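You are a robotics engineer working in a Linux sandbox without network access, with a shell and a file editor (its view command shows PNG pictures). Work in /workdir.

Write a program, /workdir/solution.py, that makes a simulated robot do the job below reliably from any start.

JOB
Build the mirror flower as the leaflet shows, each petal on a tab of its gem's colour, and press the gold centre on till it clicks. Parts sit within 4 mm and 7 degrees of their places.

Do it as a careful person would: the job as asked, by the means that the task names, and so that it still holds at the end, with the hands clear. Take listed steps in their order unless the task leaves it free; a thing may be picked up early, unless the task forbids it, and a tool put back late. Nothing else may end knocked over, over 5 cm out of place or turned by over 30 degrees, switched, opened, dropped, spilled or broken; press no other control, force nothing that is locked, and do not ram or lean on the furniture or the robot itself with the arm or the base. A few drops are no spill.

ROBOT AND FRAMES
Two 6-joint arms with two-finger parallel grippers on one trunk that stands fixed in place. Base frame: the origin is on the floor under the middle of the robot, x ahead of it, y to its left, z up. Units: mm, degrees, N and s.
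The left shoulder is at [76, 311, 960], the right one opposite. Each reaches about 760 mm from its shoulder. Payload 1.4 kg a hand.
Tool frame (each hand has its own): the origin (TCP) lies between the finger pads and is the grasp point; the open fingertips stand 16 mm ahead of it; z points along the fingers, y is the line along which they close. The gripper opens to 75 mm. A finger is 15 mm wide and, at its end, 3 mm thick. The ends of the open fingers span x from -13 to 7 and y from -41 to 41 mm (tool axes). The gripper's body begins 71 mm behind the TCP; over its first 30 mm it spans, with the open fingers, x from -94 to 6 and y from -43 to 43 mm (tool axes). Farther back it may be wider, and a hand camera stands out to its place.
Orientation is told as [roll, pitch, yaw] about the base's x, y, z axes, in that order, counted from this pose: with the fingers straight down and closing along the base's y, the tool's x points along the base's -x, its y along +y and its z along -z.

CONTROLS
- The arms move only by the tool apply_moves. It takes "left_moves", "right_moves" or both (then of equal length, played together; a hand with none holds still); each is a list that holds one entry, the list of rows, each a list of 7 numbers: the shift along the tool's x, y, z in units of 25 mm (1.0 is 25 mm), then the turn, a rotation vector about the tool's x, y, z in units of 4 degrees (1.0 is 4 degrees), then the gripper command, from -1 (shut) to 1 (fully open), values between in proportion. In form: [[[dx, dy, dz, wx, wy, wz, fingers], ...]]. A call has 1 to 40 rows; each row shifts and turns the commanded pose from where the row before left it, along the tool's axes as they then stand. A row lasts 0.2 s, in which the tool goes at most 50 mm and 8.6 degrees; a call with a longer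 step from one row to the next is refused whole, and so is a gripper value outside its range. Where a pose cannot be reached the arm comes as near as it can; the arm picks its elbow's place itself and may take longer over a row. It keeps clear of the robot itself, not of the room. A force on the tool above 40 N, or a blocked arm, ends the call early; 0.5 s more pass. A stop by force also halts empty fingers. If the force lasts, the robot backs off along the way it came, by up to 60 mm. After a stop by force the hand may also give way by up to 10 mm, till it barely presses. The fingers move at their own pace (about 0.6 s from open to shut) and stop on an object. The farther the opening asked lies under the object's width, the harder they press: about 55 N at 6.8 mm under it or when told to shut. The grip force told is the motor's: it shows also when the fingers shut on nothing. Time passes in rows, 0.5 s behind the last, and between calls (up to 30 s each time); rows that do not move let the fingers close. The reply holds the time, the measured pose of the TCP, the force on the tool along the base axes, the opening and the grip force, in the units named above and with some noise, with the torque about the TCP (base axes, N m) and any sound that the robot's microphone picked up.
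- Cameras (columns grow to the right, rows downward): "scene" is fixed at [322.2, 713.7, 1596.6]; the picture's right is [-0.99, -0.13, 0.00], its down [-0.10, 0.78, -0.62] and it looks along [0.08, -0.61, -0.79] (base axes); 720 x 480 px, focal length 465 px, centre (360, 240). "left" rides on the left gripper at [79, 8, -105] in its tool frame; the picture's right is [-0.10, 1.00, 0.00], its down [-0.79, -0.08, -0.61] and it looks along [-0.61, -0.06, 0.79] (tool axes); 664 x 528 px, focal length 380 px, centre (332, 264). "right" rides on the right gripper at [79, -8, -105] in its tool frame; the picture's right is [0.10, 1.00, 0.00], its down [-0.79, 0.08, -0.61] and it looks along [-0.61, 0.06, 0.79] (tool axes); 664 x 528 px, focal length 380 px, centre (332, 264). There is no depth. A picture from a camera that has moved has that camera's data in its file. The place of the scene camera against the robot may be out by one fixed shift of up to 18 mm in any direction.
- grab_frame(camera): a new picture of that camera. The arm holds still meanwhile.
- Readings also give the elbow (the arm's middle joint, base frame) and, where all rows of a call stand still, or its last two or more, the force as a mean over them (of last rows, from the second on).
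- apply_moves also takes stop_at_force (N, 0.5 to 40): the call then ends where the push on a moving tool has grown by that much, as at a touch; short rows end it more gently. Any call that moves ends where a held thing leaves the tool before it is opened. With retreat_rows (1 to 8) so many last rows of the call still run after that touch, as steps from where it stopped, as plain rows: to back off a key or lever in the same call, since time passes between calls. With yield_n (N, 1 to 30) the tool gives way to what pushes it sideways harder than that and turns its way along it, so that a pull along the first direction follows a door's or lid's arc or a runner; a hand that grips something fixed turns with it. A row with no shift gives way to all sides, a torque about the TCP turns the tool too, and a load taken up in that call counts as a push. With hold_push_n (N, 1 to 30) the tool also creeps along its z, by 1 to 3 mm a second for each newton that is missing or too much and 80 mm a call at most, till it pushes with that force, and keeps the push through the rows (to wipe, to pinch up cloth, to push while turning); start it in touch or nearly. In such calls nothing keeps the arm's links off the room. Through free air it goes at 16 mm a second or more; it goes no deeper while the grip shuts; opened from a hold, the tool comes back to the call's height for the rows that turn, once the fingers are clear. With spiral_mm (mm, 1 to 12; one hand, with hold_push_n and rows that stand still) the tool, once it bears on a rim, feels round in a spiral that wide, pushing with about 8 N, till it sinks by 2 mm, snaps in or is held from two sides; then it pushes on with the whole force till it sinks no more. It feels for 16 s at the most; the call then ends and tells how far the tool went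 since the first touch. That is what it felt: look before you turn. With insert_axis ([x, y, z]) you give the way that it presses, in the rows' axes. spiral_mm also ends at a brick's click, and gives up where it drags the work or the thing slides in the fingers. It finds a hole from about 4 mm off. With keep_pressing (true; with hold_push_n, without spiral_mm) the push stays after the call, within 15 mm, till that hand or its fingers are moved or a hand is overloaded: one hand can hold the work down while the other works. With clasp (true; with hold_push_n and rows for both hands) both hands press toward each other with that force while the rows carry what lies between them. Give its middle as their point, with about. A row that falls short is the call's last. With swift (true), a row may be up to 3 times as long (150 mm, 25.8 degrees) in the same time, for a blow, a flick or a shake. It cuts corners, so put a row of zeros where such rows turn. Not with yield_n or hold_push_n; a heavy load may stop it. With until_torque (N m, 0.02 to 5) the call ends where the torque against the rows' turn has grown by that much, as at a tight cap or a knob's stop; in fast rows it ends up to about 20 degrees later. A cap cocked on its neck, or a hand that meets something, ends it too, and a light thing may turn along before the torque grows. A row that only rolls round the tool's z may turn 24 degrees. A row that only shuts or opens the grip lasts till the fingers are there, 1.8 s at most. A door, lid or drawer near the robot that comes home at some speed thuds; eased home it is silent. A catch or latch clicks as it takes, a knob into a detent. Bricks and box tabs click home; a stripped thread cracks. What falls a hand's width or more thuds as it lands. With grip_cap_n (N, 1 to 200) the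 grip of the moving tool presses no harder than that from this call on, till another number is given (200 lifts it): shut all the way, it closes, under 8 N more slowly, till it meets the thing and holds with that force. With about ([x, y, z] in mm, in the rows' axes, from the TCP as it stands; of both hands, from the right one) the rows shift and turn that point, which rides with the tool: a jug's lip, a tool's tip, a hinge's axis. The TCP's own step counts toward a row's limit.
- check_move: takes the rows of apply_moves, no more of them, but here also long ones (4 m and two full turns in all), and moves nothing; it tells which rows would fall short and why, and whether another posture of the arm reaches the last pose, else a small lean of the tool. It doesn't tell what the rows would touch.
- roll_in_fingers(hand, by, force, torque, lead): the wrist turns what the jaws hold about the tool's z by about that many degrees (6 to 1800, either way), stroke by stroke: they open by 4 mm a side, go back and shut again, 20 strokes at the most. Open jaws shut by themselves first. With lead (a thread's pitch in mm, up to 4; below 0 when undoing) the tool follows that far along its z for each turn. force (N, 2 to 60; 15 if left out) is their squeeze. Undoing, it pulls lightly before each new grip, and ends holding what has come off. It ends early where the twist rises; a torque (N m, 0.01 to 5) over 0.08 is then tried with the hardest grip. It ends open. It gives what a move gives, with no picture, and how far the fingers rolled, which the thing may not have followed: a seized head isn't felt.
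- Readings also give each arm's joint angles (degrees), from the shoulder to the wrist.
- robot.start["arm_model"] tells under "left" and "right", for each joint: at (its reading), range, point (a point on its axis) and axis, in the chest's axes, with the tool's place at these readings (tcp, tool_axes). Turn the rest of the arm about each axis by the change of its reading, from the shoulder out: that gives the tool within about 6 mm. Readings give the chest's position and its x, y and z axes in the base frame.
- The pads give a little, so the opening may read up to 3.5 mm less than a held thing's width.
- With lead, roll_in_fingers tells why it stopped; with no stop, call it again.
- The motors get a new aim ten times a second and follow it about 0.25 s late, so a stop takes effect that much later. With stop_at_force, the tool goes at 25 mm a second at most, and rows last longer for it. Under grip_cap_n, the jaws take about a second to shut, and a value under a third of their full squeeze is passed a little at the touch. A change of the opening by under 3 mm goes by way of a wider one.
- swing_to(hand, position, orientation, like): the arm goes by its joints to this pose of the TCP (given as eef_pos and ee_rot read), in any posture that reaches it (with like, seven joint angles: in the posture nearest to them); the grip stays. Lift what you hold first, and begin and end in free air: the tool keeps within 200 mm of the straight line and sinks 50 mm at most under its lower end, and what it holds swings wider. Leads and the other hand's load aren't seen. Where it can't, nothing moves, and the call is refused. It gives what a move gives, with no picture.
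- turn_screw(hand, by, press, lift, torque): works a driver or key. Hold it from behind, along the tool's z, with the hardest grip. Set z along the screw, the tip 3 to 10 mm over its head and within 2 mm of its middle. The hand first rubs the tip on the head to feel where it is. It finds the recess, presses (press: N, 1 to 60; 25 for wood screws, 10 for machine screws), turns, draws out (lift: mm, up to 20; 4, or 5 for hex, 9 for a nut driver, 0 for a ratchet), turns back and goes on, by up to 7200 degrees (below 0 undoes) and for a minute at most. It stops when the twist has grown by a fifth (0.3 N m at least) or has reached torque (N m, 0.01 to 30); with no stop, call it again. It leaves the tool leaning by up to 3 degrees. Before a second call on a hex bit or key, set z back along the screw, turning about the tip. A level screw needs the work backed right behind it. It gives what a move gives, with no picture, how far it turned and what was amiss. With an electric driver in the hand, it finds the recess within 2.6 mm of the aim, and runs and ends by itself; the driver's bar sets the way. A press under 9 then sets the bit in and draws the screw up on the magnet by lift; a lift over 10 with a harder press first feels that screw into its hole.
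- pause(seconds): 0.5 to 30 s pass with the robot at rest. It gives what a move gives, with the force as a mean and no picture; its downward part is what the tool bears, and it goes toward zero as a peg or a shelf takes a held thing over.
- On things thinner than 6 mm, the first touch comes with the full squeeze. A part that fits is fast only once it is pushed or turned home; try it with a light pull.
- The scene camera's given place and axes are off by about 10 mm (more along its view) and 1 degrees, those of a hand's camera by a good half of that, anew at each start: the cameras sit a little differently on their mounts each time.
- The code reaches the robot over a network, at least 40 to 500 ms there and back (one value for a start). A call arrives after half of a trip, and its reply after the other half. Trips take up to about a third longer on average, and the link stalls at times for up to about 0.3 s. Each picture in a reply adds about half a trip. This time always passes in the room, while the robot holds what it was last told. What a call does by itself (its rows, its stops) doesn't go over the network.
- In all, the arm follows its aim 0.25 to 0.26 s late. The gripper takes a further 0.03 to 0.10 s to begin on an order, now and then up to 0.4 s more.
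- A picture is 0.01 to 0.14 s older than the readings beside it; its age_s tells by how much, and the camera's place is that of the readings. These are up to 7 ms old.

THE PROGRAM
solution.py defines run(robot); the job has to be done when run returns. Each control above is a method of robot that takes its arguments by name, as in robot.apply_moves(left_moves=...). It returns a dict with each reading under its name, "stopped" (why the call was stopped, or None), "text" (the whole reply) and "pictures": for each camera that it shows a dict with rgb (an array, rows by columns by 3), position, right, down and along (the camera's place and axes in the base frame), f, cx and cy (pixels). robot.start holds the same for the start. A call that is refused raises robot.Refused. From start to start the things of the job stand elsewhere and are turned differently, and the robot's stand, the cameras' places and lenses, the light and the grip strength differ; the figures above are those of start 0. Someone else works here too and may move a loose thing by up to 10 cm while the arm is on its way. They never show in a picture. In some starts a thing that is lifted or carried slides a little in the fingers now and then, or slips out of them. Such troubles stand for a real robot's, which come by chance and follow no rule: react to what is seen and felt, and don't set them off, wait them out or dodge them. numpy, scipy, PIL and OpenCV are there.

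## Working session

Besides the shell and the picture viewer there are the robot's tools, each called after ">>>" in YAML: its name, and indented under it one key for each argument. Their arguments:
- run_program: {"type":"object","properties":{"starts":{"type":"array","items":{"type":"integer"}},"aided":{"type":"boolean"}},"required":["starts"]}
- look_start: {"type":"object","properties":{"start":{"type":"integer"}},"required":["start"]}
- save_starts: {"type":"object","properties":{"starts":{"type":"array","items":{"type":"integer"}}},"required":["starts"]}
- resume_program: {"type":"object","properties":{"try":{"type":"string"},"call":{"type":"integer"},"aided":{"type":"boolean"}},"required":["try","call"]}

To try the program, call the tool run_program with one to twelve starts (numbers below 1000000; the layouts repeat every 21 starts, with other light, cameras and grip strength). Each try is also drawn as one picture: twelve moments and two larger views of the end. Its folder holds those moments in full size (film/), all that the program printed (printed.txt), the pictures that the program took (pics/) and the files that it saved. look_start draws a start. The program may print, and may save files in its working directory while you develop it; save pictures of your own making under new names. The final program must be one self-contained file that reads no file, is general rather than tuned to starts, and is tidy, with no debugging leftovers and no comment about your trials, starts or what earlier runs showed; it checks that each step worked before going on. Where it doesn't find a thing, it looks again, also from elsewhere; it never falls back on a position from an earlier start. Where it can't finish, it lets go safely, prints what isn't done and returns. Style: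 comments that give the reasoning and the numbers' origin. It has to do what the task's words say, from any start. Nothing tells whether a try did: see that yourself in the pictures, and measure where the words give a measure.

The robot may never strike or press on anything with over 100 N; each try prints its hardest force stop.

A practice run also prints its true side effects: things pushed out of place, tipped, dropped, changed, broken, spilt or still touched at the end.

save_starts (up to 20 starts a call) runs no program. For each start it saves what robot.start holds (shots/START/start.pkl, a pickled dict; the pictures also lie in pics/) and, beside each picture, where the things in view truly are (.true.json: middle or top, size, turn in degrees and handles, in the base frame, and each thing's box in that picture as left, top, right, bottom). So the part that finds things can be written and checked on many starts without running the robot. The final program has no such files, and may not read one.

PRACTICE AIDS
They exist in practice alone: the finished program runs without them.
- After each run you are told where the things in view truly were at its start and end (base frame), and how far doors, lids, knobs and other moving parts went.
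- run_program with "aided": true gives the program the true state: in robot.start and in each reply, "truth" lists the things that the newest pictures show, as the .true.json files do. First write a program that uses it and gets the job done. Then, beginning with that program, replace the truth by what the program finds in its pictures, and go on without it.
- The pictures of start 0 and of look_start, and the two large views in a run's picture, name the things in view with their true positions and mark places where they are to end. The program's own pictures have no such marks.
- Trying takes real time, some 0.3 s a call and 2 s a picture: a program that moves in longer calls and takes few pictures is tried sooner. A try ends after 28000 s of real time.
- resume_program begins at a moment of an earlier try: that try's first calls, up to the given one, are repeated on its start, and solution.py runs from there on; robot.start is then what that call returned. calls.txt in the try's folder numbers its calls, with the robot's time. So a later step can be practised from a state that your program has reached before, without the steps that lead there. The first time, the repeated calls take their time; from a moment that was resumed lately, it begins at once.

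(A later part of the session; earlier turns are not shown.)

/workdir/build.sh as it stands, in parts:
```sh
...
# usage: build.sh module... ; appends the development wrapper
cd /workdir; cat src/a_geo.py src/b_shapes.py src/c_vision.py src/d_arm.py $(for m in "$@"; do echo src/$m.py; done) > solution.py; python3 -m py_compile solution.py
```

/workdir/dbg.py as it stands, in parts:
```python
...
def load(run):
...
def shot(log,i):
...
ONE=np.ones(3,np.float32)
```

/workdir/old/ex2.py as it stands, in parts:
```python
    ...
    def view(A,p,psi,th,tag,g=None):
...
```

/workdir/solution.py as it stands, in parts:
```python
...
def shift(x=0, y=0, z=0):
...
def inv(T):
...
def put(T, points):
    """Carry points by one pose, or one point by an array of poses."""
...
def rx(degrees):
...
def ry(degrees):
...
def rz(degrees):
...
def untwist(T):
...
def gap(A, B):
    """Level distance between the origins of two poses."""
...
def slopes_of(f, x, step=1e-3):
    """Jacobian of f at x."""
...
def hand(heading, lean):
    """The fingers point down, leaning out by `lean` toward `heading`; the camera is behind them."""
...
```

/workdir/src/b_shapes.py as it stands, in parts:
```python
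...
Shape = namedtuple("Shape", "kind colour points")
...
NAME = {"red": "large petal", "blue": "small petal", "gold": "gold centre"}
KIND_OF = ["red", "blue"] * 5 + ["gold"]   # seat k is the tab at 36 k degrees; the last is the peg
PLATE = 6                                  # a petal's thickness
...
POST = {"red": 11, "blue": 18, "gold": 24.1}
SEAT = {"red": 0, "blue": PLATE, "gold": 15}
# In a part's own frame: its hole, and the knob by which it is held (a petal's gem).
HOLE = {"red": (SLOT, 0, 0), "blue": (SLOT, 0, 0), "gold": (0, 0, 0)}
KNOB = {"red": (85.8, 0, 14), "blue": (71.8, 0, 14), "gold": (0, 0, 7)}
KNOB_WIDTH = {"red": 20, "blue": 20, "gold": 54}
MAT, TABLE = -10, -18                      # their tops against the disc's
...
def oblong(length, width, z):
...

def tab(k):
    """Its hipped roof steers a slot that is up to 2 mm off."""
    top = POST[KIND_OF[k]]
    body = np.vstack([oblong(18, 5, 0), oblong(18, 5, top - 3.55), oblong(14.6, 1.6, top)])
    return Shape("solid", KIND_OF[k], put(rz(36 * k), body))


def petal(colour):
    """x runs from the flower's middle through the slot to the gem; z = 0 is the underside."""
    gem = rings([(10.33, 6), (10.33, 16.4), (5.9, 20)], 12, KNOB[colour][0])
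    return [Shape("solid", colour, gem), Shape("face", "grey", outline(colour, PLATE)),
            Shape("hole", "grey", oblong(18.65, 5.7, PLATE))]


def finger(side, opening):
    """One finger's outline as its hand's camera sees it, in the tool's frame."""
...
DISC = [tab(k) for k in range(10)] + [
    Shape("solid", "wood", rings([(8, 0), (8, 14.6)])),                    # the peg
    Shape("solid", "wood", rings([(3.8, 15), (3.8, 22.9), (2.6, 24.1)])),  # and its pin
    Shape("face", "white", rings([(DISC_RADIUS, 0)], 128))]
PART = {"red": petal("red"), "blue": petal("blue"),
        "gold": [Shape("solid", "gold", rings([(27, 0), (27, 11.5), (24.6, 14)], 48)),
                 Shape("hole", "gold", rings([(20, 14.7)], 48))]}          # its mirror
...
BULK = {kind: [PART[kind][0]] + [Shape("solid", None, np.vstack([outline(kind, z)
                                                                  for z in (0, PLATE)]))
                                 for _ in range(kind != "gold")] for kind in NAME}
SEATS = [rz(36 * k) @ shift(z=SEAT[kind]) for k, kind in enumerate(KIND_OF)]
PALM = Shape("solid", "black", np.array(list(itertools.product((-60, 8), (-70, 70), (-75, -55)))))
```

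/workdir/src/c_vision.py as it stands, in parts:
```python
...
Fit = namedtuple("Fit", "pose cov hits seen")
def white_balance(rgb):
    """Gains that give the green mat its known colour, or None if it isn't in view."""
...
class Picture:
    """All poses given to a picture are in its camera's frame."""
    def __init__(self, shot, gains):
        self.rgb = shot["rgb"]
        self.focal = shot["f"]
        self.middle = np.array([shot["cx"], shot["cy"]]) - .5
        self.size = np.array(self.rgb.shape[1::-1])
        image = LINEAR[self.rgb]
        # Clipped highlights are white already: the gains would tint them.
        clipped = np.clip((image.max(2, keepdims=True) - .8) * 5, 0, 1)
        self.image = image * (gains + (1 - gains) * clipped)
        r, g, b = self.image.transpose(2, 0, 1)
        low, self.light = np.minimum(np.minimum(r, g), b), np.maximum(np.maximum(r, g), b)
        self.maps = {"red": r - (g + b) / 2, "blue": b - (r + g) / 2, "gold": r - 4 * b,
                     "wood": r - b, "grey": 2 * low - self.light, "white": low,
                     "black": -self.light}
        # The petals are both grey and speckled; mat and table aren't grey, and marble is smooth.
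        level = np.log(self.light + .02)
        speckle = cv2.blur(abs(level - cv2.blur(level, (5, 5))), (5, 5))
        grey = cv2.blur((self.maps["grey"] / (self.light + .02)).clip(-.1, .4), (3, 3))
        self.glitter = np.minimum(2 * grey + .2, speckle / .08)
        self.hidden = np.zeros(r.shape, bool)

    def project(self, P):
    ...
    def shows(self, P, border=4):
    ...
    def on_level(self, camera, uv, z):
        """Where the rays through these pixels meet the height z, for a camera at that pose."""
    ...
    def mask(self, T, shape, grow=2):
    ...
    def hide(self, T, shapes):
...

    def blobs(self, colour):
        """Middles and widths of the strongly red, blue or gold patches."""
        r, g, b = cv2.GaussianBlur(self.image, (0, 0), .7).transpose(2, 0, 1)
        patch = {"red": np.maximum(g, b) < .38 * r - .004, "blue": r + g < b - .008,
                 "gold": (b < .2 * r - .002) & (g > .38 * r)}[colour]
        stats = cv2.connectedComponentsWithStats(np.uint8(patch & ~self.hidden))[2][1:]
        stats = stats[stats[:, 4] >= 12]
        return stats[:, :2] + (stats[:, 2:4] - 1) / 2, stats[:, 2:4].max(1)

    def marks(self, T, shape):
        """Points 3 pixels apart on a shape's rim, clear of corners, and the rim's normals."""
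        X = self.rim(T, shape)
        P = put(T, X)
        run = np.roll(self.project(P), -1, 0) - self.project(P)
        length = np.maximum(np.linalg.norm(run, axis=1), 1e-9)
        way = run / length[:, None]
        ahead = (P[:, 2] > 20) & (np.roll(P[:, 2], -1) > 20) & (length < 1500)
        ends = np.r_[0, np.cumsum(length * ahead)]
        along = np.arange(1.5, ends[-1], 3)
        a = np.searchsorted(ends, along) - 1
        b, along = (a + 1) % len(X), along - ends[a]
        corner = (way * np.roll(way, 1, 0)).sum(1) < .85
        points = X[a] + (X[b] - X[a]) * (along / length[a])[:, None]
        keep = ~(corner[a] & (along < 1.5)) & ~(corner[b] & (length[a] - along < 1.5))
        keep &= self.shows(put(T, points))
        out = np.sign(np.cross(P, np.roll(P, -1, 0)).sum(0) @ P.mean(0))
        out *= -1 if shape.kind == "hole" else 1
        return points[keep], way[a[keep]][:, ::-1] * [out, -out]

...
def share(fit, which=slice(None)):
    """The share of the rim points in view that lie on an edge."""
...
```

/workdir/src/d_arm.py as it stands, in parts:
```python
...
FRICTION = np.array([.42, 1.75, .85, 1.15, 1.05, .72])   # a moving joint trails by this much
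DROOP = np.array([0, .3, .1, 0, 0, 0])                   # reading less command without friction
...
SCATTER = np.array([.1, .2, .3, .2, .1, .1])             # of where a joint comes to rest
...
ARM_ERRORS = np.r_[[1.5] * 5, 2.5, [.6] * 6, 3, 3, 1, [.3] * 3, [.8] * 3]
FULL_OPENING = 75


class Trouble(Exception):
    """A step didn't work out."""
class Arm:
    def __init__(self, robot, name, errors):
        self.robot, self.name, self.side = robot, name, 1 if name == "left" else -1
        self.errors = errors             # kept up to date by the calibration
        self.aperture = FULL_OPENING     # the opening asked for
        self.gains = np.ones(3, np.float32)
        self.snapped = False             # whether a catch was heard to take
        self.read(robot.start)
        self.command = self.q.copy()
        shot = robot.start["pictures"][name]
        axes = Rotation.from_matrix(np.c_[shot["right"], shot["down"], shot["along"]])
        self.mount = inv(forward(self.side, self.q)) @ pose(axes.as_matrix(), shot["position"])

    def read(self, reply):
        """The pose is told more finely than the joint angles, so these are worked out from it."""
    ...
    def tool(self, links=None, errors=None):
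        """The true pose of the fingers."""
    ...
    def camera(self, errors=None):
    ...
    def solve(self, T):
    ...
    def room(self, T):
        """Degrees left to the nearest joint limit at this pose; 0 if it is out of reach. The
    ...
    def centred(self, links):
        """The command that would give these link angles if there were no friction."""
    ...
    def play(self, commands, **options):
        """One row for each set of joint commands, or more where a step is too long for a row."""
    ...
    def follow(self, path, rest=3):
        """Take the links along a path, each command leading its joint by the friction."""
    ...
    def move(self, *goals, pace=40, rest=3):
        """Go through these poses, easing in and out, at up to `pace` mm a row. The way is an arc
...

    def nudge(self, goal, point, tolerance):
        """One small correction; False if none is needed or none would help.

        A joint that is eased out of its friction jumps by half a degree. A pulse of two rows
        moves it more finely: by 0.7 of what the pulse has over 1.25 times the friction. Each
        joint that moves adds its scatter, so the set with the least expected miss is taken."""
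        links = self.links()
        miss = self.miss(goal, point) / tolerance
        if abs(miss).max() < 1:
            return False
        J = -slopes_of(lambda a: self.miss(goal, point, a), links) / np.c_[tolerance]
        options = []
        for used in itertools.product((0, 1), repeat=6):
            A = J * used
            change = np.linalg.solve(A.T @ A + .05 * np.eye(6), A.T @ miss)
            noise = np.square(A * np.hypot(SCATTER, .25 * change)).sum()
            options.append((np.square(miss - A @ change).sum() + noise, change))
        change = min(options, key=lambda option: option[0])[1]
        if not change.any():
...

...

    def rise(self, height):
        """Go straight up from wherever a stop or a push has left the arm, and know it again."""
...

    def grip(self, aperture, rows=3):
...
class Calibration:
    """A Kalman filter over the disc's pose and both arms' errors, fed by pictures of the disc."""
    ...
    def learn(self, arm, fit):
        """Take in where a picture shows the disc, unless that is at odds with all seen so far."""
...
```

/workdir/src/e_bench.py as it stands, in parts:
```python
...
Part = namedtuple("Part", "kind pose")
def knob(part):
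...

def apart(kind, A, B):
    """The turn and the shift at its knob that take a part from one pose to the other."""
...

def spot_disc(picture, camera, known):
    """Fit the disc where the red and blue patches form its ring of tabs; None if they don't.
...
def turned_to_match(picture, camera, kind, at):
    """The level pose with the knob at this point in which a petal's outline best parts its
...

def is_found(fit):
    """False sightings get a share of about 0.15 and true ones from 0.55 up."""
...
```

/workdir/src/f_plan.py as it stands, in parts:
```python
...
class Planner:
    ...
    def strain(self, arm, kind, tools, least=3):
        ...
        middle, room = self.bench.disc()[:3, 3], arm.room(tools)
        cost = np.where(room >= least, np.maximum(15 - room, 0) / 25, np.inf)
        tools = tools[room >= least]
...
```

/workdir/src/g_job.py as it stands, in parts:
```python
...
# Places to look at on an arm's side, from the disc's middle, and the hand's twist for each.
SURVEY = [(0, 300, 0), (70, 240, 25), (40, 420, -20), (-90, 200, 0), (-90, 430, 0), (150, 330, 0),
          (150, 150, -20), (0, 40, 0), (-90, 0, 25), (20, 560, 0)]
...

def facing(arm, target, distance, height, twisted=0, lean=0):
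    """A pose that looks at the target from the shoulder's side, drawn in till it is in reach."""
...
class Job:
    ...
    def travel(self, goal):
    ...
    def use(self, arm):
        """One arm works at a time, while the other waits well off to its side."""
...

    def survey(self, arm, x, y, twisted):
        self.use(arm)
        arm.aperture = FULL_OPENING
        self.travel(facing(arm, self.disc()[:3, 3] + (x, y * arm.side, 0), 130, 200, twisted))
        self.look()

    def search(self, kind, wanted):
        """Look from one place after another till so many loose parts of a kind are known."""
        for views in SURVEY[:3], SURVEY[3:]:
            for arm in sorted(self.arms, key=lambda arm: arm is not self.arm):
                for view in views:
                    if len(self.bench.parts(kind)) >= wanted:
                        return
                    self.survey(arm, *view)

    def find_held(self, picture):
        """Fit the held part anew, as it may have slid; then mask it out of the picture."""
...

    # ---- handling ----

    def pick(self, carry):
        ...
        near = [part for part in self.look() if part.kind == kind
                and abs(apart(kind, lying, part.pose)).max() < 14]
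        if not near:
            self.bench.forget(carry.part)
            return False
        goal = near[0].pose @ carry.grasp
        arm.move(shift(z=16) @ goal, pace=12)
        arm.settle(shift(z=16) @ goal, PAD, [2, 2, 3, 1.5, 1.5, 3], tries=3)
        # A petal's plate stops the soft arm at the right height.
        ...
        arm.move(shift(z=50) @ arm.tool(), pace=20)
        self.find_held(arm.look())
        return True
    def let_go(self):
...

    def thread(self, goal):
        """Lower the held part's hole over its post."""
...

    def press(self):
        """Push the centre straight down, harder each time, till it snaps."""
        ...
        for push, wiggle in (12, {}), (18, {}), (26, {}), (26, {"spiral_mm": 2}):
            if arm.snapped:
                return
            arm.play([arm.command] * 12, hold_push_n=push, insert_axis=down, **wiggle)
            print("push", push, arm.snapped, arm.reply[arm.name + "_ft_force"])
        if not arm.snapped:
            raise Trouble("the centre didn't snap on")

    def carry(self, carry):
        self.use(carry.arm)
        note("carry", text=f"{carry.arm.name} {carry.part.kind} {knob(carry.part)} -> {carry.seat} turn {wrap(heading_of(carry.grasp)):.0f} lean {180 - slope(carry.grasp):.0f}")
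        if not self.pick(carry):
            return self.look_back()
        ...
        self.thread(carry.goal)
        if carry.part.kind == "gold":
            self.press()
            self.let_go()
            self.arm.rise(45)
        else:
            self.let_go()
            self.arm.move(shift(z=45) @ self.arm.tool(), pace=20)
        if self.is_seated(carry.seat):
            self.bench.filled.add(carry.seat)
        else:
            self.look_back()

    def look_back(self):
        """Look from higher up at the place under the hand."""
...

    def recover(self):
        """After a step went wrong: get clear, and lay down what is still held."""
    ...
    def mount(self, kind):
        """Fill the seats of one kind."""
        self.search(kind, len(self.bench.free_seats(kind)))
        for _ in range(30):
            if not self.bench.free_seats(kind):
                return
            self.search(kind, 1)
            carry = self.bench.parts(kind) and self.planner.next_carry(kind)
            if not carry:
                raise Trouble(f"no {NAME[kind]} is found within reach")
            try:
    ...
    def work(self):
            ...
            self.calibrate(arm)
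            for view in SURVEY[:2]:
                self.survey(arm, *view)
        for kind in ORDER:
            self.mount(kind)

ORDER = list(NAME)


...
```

```bash
cd /workdir; python3 - <<'E'
def sub(f,a,b):
    s=open(f).read(); assert s.count(a)==1,(f,a,s.count(a)); open(f,'w').write(s.replace(a,b))
def cut(f,a,b,new):
    s=open(f).read(); i=s.index(a); j=s.index(b,i) if b else len(s); open(f,'w').write(s[:i]+new+s[j:])
f='src/b_shapes.py'
sub(f,'"blue": PLATE, "gold": 15}','"blue": 7, "gold": 15}')
cut(f,'def tab(k)','def petal','''def tab(k, foot=0):
    """Its hipped roof steers a slot that is up to 2 mm off."""
    top = POST[KIND_OF[k]]
    body = np.vstack([oblong(18, 5, foot), oblong(18, 5, top - 3.55), oblong(14.6, 1.6, top)])
    return Shape("solid", KIND_OF[k], put(rz(36 * k), body))


''')
f='src/c_vision.py'
cut(f,'    def blobs','    def marks','''    def blobs(self, colour):
        """Middles and widths of the patches of a colour."""
        stats = cv2.connectedComponentsWithStats(np.uint8(self.patches[colour] & ~self.hidden))[2]
        stats = stats[1:][stats[1:, 4] >= 12]
        return stats[:, :2] + (stats[:, 2:4] - 1) / 2, stats[:, 2:4].max(1)

    def tinted(self, T, shape):
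        """The share of a shape's place that has its colour; 0 if it is mostly out of view."""
        if self.shows(put(T, shape.points)).mean() < .6:
            return 0
        return self.patches[shape.colour][self.mask(T, shape, 0) & ~self.hidden].mean()

''')
sub(f,'''        self.hidden = np.zeros(r.shape, bool)
''','''        r, g, b = cv2.GaussianBlur(self.image, (0, 0), .7).transpose(2, 0, 1)
        self.patches = {"red": np.maximum(g, b) < .38 * r - .004, "blue": r + g < b - .008,
                        "gold": (b < .2 * r - .002) & (g > .38 * r)}
        self.hidden = np.zeros(r.shape, bool)
''')
s=open(f).read().replace('self.image = image * (gains','image = image * (gains').replace('self.image','image');open(f,'w').write(s)

f='src/d_arm.py'
sub(f,'''        self.snapped = False ''','''        self.sticking = {way: 1.25 * FRICTION for way in (1, -1)}   # see nudge
        self.snapped = False ''')
cut(f,'    def nudge','    def rise','''    def nudge(self, goal, point, weights):
        """One small correction toward a weighted miss below 1; False if none is needed or none
        would help.

        A joint that is eased out of its friction jumps by half a degree. A pulse of two rows
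        moves it more finely: by about what the pulse has over a threshold, which differs from
        joint to joint and is learnt from each pulse. Each joint that moves adds its scatter, so
        the set with the least expected miss is taken."""
        links = self.links()
        miss = weights @ self.miss(goal, point)
        if abs(miss).max() < 1:
            return False
        J = -weights @ slopes_of(lambda a: self.miss(goal, point, a), links)
        options = []
        for used in itertools.product((0, 1), repeat=6):
            A = J * used
            change = np.linalg.solve(A.T @ A + .3 * np.eye(6), A.T @ miss)
            noise = np.square(A * np.hypot(SCATTER, .25 * change)).sum()
            options.append((np.square(miss - A @ change).sum() + noise, change))
        change = min(options, key=lambda option: option[0])[1]
        if not change.any():
            return False
        if abs(change / FRICTION).max() > 1.3:
            self.follow([links + change * t for t in (.3, .6, .85, 1)])
            return True
        held, way = self.q - DROOP, np.sign(change)
        threshold = np.where(way > 0, self.sticking[1], -self.sticking[-1])
        pulse = np.where(way, held + threshold + 1.1 * change, self.command)
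        stay = np.where(way, held + change + .5 * FRICTION * way, self.command)
        self.play([pulse, pulse, stay, stay])
        short = change - (self.links() - links)
        note("pulse", change=change, short=short)
        for sign in 1, -1:
            self.sticking[sign] = np.clip(self.sticking[sign] + .7 * sign * short * (way == sign),
                                          .6 * FRICTION, 2 * FRICTION)
        return True

    def settle(self, goal, point, weights, tries):
        for _ in range(tries):
            if not self.nudge(goal, point, weights):
                break

    def dip(self, point):
        """How a point of the tool moves for each degree that the shoulder alone lowers it."""
        return put(self.tool(self.links() + SHOULDER_DIP), point) - put(self.tool(), point)

    def sink(self, entry, point, depth):
        """Lower a point of the tool past its height at `entry`, and on by `depth`.

        The first 4 mm past it are the shoulder's alone: friction holds the other joints, so they
        add no scatter. The rest is straight down, while the wrist circles a little beyond its
        friction, which lets a hole slide down its post, or find it if it has come down beside."""
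        turn = SHOULDER_DIP * (self.miss(entry, point)[5] - 4) / self.dip(point)[2]
        start = np.where(SHOULDER_DIP, self.q - DROOP + FRICTION, self.command)
        commands = [start + turn * t for t in (0, .35, .7, 1, 1, 1)]
        down = self.solve(shift(z=4 - depth) @ entry) - self.solve(entry)
        lead = FRICTION * [0, 1, np.sign(down[2]), 0, 0, 0]
        for n, size in enumerate([1, 1.2, 1.4, 1.6, 1.8, 2, 2, 2, 2, 2, 2, 1.5, 1, 0, 0]):
            circle = size * FRICTION * [0, 0, 0, -np.cos(n), np.sin(n), 0]
            commands.append(self.centred(self.links() + turn + down * min((n + 1) / 4, 1))
                            + lead + circle)
        self.play(commands)

''')
sub(f,'FULL_OPENING = 75\n','SHOULDER_DIP = np.eye(6)[1]\nFULL_OPENING = 75\n')

f='src/e_bench.py'
cut(f,'def is_found',None,'''def is_found(fit, least=.45):
    """False sightings get a share of about 0.15. True ones get 0.55 and more on the mat, but on
    the flower only those edges of a petal show that have its dark side below them."""
    return share(fit) > least and fit.hits.sum() > 35


def best_fit(fits, enough):
    """The fit with the most hits; they are made one by one, till one has that share."""
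    best = None
    for fit in fits:
        best = fit if best is None or fit.hits.sum() > best.hits.sum() else best
        if share(best) > enough:
            break
    return best


class Bench:
    """The loose parts and the filled seats. The mat lies square to the robot, about the disc."""

    def __init__(self, calibration):
        self.disc = calibration.disc
        self.loose, self.filled = [], set()
        self.fastened = False   # a picture can't tell whether the centre has snapped on

    def parts(self, kind):
        return [part for part in self.loose if part.kind == kind]

    def forget(self, *parts):
        self.loose = [other for other in self.loose if all(other is not part for part in parts)]

    def seated(self):
        return [Part(KIND_OF[k], self.disc() @ SEATS[k]) for k in self.filled]

    def free_seats(self, kind):
        return [k for k, other in enumerate(KIND_OF) if other == kind and k not in self.filled]

    def find_disc(self, picture, camera, also=()):
        """Fit the disc where it is known to be; parts on it hide the feet of the tabs."""
        covers = [shape._replace(points=put(SEATS[k], shape.points))
                  for k in self.filled.union(also) for shape in BULK[KIND_OF[k]]]
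        fit = best_fit((picture.fit(DISC, inv(camera) @ self.disc(), [.5, .5, .5, 3, 3, 3], reaches,
                                    covers=covers)
                        for reaches in ((8, 4, 2, 2), (20, 12, 8, 4, 2, 2))), .65)
        note("find_disc", fit=tuple(fit), change=untwist(inv(self.disc()) @ camera @ fit.pose))
        return fit

    def tinted_seats(self, picture, camera, least):
        """The seats that show the colour of their part's knob."""
        return {k for k, kind in enumerate(KIND_OF)
                if picture.tinted(inv(camera) @ self.disc() @ SEATS[k], PART[kind][0]) > least}

    def observe_seats(self, picture, camera):
        """A seat is filled once its part is seen within 3 mm and 5 degrees of it, a petal with
        the tab standing out of its slot. Disc and part are measured in the same picture."""
        likely = self.tinted_seats(picture, camera, .2) - self.filled
        if not likely:
            return
        disc = self.find_disc(picture, camera, likely)
        for k in likely if is_found(disc) else ():
            kind, seat = KIND_OF[k], disc.pose @ SEATS[k]
            fit = picture.fit(PART[kind], seat, [2] * 6, (8, 5, 3, 2, 2), HOLE[kind])
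            off = apart(seat, fit.pose, HOLE[kind])
            fast = (self.fastened if kind == "gold" else
                    picture.tinted(disc.pose, tab(k, SEAT[kind] + PLATE + 1)) > .5)
            note("seated", k=k, fit=tuple(fit), off=off, knob=share(fit, 0), tab=kind == "gold" or picture.tinted(disc.pose, tab(k, SEAT[kind] + PLATE + 1)))
            if (fast and is_found(fit, .3) and share(fit, 0) > .3
                    and np.linalg.norm(off[:3]) < 5 and np.linalg.norm(off[3:]) < 3):
                self.filled.add(k)

    def observe(self, picture, camera):
        """Bring all this up to date with a picture; returns the loose parts that it shows."""
        self.observe_seats(picture, camera)
        shown = []
        for kind in NAME:
            known = self.parts(kind)
            gone = [part for part in known
                    if picture.shows(put(inv(camera) @ part.pose, PART[kind][0].points)).all()]
            for uv, width in zip(*picture.blobs(kind)):
                old, new = self.explain(picture, camera, kind, uv, width)
                gone = [part for part in gone if part is not old]
                shown += [new] if new else []
            self.forget(*gone)
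        for part in shown + self.seated():
            self.forget(*[other for other in self.parts(part.kind)
                          if np.linalg.norm(knob(other) - knob(part)) < 30])
        self.loose += shown
        return shown

    def explain(self, picture, camera, kind, uv, width):
        """For a patch of colour: the known loose part that it may belong to, and the loose part
        whose fit explains it. Either may be None."""
        disc = self.disc()

        def knob_over(level):
            return picture.on_level(camera, uv[None], level + KNOB[kind][2])[0]

        def off_ray(point):
            return np.linalg.norm(np.cross(point - camera[:3, 3], ray / np.linalg.norm(ray)))

        at = knob_over(disc[2, 3] + MAT)
        ray = at - camera[:3, 3]
        old = next((part for part in self.parts(kind) if off_ray(knob(part)) < 20), None)
        size = width * (ray @ camera[:3, 2]) / picture.focal / KNOB_WIDTH[kind]
        # The leaflet behind the mat has gems printed on it.
        if (not .6 < size < 1.8 or at[0] > disc[0, 3] + 260
                or any(off_ray(knob(part)) < 13 for part in self.seated() if part.kind == kind)
                or any(off_ray(put(disc, tab.points.mean(0))) < 9
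                       for tab in DISC if tab.colour == kind)):
            return old, None
        # A part that has fallen on the flower may lie at any height up to the tabs' tops.
        levels = (MAT, TABLE) if gap(shift(*at), disc) > 160 else (MAT, 3, 10, 18)
        guesses = itertools.chain(
            [shift(*knob_over(knob(old)[2] - KNOB[kind][2]) - knob(old)) @ old.pose] if old else [],
            (turned_to_match(picture, camera, kind, knob_over(disc[2, 3] + z)) for z in levels))
        fit = best_fit((picture.fit(PART[kind], inv(camera) @ guess, [5, 5, 6, 5, 5, 4],
                                    (12, 8, 5, 3, 2, 2), KNOB[kind]) for guess in guesses), .8)
        note("blob", kind=kind, at=at, size=size, fit=tuple(fit))
        return old, Part(kind, camera @ fit.pose) if is_found(fit) else None


''')
cut(f,'def apart','def spot_disc','''def apart(A, B, point):
    """The turn, and the shift at a point of a part, that take it from one pose to the other."""
    return untwist(inv(A @ shift(*point)) @ B @ shift(*point))


''')
f='src/f_plan.py'
sub(f,'np.maximum(15 - room, 0) / 25','3 / np.clip(room, 1, 15) - .2')

f='src/g_job.py'
cut(f,'SURVEY = ','def facing','''SURVEY = [(0, 300, 0), (40, 330, 22), (60, 220, -15), (-70, 430, 0), (-70, 170, 0), (170, 330, 0),
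          (130, 130, 15), (0, 0, 0), (-60, -40, 25), (30, 560, 0)]
# Degrees and mm to which the fingers are set over a knob, and a hole over its post.
ROUGH = np.array([2.5, 2.5, 3, 1.7, 1.7, 4])
FINE = np.array([2, 2, 1.3, .8, .8, 2])


''')
cut(f,'    def survey','    def search','''    def survey(self, arm, x, y, twisted):
        self.use(arm)
        arm.aperture = 0   # shut fingers hide the least
        self.travel(facing(arm, self.disc()[:3, 3] + (x, y * arm.side, 0), 170, 250, twisted, 15))
        self.look()

    def look_back(self, twisted=0):
        """Look from higher up at the place under the hand."""
        below = np.r_[self.arm.tool()[:2, 3], self.disc()[2, 3]]
        self.travel(facing(self.arm, below, 15, 140, twisted))
        self.arm.grip(0)
        self.look()

''')
cut(f,'    def find_held','    # ---- handling','''    def inspect(self, kind):
        """See that the gems of a finished layer are all still at their places."""
        unseen = {k for k in self.bench.filled if KIND_OF[k] == kind}
        for twisted in 0, 50, -50:
            self.arm.aperture = FULL_OPENING
            self.travel(facing(self.arm, self.disc()[:3, 3], -20, 170, twisted, 5))
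            unseen -= self.bench.tinted_seats(self.arm.look(), self.arm.camera(), .3)
            note("inspect", unseen=set(unseen))
            if not unseen:
                break
        self.bench.filled -= unseen

    def find_held(self, picture, known=True):
        """Fit the held part, and mask it out of the picture. Where its pose in the fingers is
        known already, that stands unless another fits clearly better, as it does after a slide."""
        arm, (kind, held) = self.arm, self.held
        if arm.opening < KNOB_WIDTH[kind] - 6:
            raise Trouble(f"a {NAME[kind]} has slipped out of the fingers")
        C, guess = shift(*KNOB[kind]), inv(arm.mount) @ held
        stayed = picture.fit(PART[kind], guess, [.15] * 3 + [.07] * 3, (2, 2), KNOB[kind])
        turns = np.eye(4), rz(15), rz(-15), ry(12), ry(-12), rx(12), rx(-12)
        fit = best_fit((picture.fit(PART[kind], guess @ C @ turn @ inv(C), [4, 4, 6, 3, 3, 3],
                                    reaches, KNOB[kind])
                        for turn in turns for reaches in ((6, 3, 2, 2), (18, 12, 8, 5, 3, 2, 2))), .6)
        note("held", kind=kind, fit=tuple(fit), stayed=share(stayed), change=apart(guess, fit.pose, KNOB[kind]), mount=arm.mount)
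        if known and fit.hits.sum() < 1.15 * stayed.hits.sum():
            fit = stayed
        if not is_found(fit, .33):
            raise Trouble(f"the {NAME[kind]} in the fingers doesn't show clearly")
        self.held = Part(kind, arm.mount @ fit.pose)
        picture.hide(fit.pose, BULK[kind])

    def sight(self, goal):
        """The tool pose that would put the held part at its goal on the disc. Part and disc come
        from one picture, so the arm's errors drop out."""
        picture = self.arm.look()
        self.find_held(picture)
        fit = self.bench.find_disc(picture, self.arm.camera())
        if not is_found(fit):
            raise Trouble("the tabs don't show clearly")
        self.calibration.learn(self.arm, fit)
        return self.arm.camera() @ fit.pose @ goal @ inv(self.held.pose)

''')
sub(f,'''                and abs(apart(kind, lying, part.pose)).max() < 14]
        if not near:
            self.bench.forget(carry.part)
            return False
        goal = near[0].pose @ carry.grasp
''','''                and abs(apart(lying, part.pose, KNOB[kind])).max() < 14]
        if not near:
            self.bench.forget(carry.part)
            return False
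        goal = near[0].pose @ carry.grasp
        if arm.room(goal) < 2:
            return False
''')
sub(f,'PAD, [2, 2, 3, 1.5, 1.5, 3], tries=3)','PAD, np.diag(1 / ROUGH), tries=3)')
sub(f,'self.find_held(arm.look())','self.find_held(arm.look(), known=False)')
cut(f,'    def thread','    def press','''    def poise(self, goal):
        """Hold the part's hole 4 mm over its post, on the arc on which the shoulder will lower it.
        Returns the tool's pose where the two meet."""
        arm, kind = self.arm, self.held.kind
        for look in range(5):
            entry = shift(z=POST[kind] - SEAT[kind]) @ self.sight(goal)
            hole = put(self.held.pose, HOLE[kind])
            dip = arm.dip(hole)
            poised = arm.tool(arm.solve(entry) + SHOULDER_DIP * 4 / dip[2])
            # To be too high or too low along that arc hardly matters.
            weights = np.diag(1 / FINE)
            weights[3:5, 5] = -dip[:2] / dip[2] / FINE[3:5]
            miss = arm.miss(poised, hole)
            note("poise", miss=miss, weighted=weights @ miss)
            if abs(weights @ miss).max() < 1.3 + .15 * look:
                break
            if abs(miss).max() > 4.5:
                arm.move(poised, pace=8)
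            arm.settle(poised, hole, weights, tries=4)
        return entry

    def thread(self, goal):
        """Lower the held part's hole over its post."""
        arm, kind = self.arm, self.held.kind
        post = POST[kind] - SEAT[kind]
        self.travel(shift(z=post + 14) @ self.disc() @ goal @ inv(self.held.pose))
        for _ in range(3):
            entry, hole = self.poise(goal), put(self.held.pose, HOLE[kind])
            # The soft arm turns the 6 mm too many into a push of a newton or two.
            arm.sink(entry, hole, post + 6)
            note("sunk", left=arm.miss(shift(z=-post) @ entry, hole))
            if arm.miss(entry, hole)[5] > 4.5:
                return
            arm.move(shift(z=14) @ entry, pace=8)
        raise Trouble(f"a {NAME[kind]} won't go over its post")

''')
cut(f,'        if carry.part.kind == "gold":\n            self.press()','    def recover','''        if carry.part.kind == "gold":
            self.press()
            self.let_go()
            self.arm.rise(45)
        else:
            self.let_go()
            self.arm.move(shift(z=45) @ self.arm.tool(), pace=20)
        self.look()
        for twisted in 0, 40:
            if carry.seat not in self.bench.filled:
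                self.look_back(twisted)

''')
sub(f,'''            if arm.snapped:
                return
            arm.play([arm.command] * 12, hold_push_n=push, insert_axis=down, **wiggle)
            print("push", push, arm.snapped, arm.reply[arm.name + "_ft_force"])
        if not arm.snapped:
            raise Trouble("the centre didn't snap on")
''','''            if not arm.snapped:
                arm.play([arm.command] * 12, hold_push_n=push, insert_axis=down, **wiggle)
                note("push", push=push, snapped=arm.snapped, force=arm.reply[arm.name + "_ft_force"])
        if not arm.snapped:
            raise Trouble("the centre didn't snap on")
        self.bench.fastened = True
''')
sub(f,'''            if not self.bench.free_seats(kind):
                return
''','''            if not self.bench.free_seats(kind) and kind != "gold":
                self.inspect(kind)
            if not self.bench.free_seats(kind):
                return
''')
sub(f,'''            self.search(kind, 1)
''','''            self.search(kind, 1)
            if not self.bench.free_seats(kind):
                continue
''')
sub(f,'''                    if len(self.bench.parts(kind)) >= wanted:
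''','''                    if len(self.bench.parts(kind)) >= min(wanted, len(self.bench.free_seats(kind))):
''')
sub(f,'''            for view in SURVEY[:2]:
                self.survey(arm, *view)
''','''            self.survey(arm, *SURVEY[0])
''')
sub(f,'self.search(kind, len(self.bench.free_seats(kind)))','self.search(kind, 5)')
sub(f,'for views in SURVEY[:3], SURVEY[3:]:','for views in SURVEY[1:3] + SURVEY[:1], SURVEY[3:]:')
sub(f,'range(30)','range(TRIES)')
sub(f,'ORDER = list(NAME)','ORDER = list(NAME)\nTRIES = 12')
E
./build.sh e_bench f_plan g_job dev
cat > replay.py <<'E'
"""re-run observe on logged pictures: replay.py run"""
exec(open('solution.py').read());exec(open('dbg.py').read())
def note(tag,**k):
    if tag in TAGS: print('   ',tag,*[f'share {share(Fit(*v)):.2f}/{Fit(*v).seen.sum():.0f}' if a=='fit' else f'{a} {round(float(v),2) if isinstance(v,(float,np.floating)) else v}' for a,v in k.items()])
def picture_at(log,i,mount,gains=None):
    s=shot(log,i);j=i
    while log[j][0]!='grab_frame': j-=1
    name=log[j][1]['camera']
    while name+'_width' not in log[j][2]: j-=1
    w=log[j][2][name+'_width'];g=white_balance(s['rgb'])
    p=Picture(s,gains if gains is not None else ONE if g is None else g);p.hide(inv(mount),[finger(1,w),finger(-1,w),PALM]);return p,name
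E
cat > t1.py <<'E'
exec(open('replay.py').read());TAGS=['seated']
for run in('009_start4','009_start5'):
  log,N=load(run);mounts={};filled=set()
  for n,(tag,i,k) in enumerate(N):
    if tag=='held': mounts[log[i][1]['camera']]=k['mount']
    if tag=='seated':
        p,name=picture_at(log,i,mounts[log[i][1]['camera']])
        cal=Calibration();b=Bench(cal);b.filled=filled-{k['k']};b.fastened=True
        cam=cal.disc()@inv(N[n-1][2]['fit'][0])
        print(i,k['k'],end='');b.observe_seats(p,cam);filled=b.filled
E
python3 t1.py
```

```text
69 4    seated k 4 share 0.69/250 off [-0.1  -0.23  0.54  0.46  0.08  0.97] knob 0.74 tab 0.88
173 6    seated k 6 share 0.51/298 off [ 0.29 -0.21 -0.06 -0.23 -0.52  0.68] knob 0.81 tab 0.92
201 2    seated k 2 share 0.61/263 off [-0.13 -0.11  0.44  0.75  0.59  0.88] knob 0.74 tab 0.89
220 0    seated k 0 share 0.46/331 off [ 0.84 -0.5   0.96  0.16 -0.3   0.19] knob 0.7 tab 0.92
248 8    seated k 8 share 0.58/245 off [ 0.45  0.05 -0.06  0.35  0.11  0.51] knob 0.7 tab 0.85
67 4    seated k 4 share 0.69/250 off [-0.12 -0.24 -0.68 -0.07  0.18  0.68] knob 0.9 tab 0.8
85 2    seated k 2 share 0.59/267 off [ 0.17 -0.41 -0.1   0.07 -0.31  0.44] knob 0.83 tab 0.72
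110 2    seated k 2 share 0.56/285 off [-0.32  0.06  0.4  -0.    0.8   0.79] knob 0.84 tab 0.9
132 6    seated k 6 share 0.58/264 off [ 0.49  0.03  0.1   0.34 -0.31  0.74] knob 0.89 tab 0.77
177 0    seated k 0 share 0.53/293 off [-0.11 -0.31  0.03 -0.63  0.23  0.45] knob 0.96 tab 0.86
199 8    seated k 8 share 0.51/292 off [ 0.71 -0.06 -0.28  0.01 -0.65  0.44] knob 0.9 tab 0.92
240 7    seated k 7 share 0.72/254 off [ 0.25 -0.64  0.7  -0.39  0.3   1.12] knob 0.64 tab 0.83
268 9    seated k 9 share 0.55/245 off [ 0.38 -0.81  0.87 -0.53 -0.47  0.79] knob 0.67 tab 0.95
316 1    seated k 1 share 0.70/228 off [-0.48 -0.17 -0.   -0.28  0.46  1.19] knob 0.81 tab 0.88
414 5    seated k 5 share 0.71/252 off [-0.45 -0.34  0.94  0.11  0.73  1.4 ] knob 0.59 tab 0.88
437 5    seated k 5 share 0.67/218 off [ 0.21 -0.51  0.25 -0.65 -0.11  1.09] knob 0.6 tab 0.79
456 5    seated k 5 share 0.62/217 off [ 0.15 -0.19  0.17 -0.31  0.13  0.56] knob 0.53 tab 0.8
476 5    seated k 5 share 0.67/218 off [ 0.27 -0.34  0.38 -0.6  -0.18  0.78] knob 0.67 tab 0.78
506 5    seated k 5 share 0.62/213 off [ 0.4  -0.35  1.   -0.52 -0.16  0.12] knob 0.48 tab 0.79
535 5    seated k 5 share 0.65/217 off [ 0.15 -0.37  0.3  -0.45 -0.44  0.95] knob 0.62 tab 0.8
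558 5    seated k 5 share 0.65/214 off [-0.04 -0.47  0.59 -0.34 -0.28  0.84] knob 0.65 tab 0.78
579 5    seated k 5 share 0.65/217 off [ 0.08 -0.49  0.32 -0.51  0.13  0.93] knob 0.6 tab 0.75
604 5    seated k 5 share 0.65/216 off [-0.1  -0.42  0.45 -0.71  0.17  1.04] knob 0.62 tab 0.82
652 5    seated k 5 share 0.64/215 off [ 0.2  -0.39  0.94 -0.19 -0.12  0.65] knob 0.57 tab 0.77
702 5    seated k 5 share 0.63/213 off [-0.05 -0.41  0.59 -0.14  0.42  0.99] knob 0.7 tab 0.75
777 3    seated k 3 share 0.75/222 off [-0.48 -0.58  0.53 -0.58  0.19  1.03] knob 0.73 tab 0.86
802 3    seated k 3 share 0.76/219 off [-0.5  -0.46  0.88 -0.07  0.41  1.28] knob 0.75 tab 0.9
823 10    seated k 10 share 0.70/258 off [ 0.51 -0.36 -0.01  0.29  0.36 -0.01] knob 0.57 tab True
```

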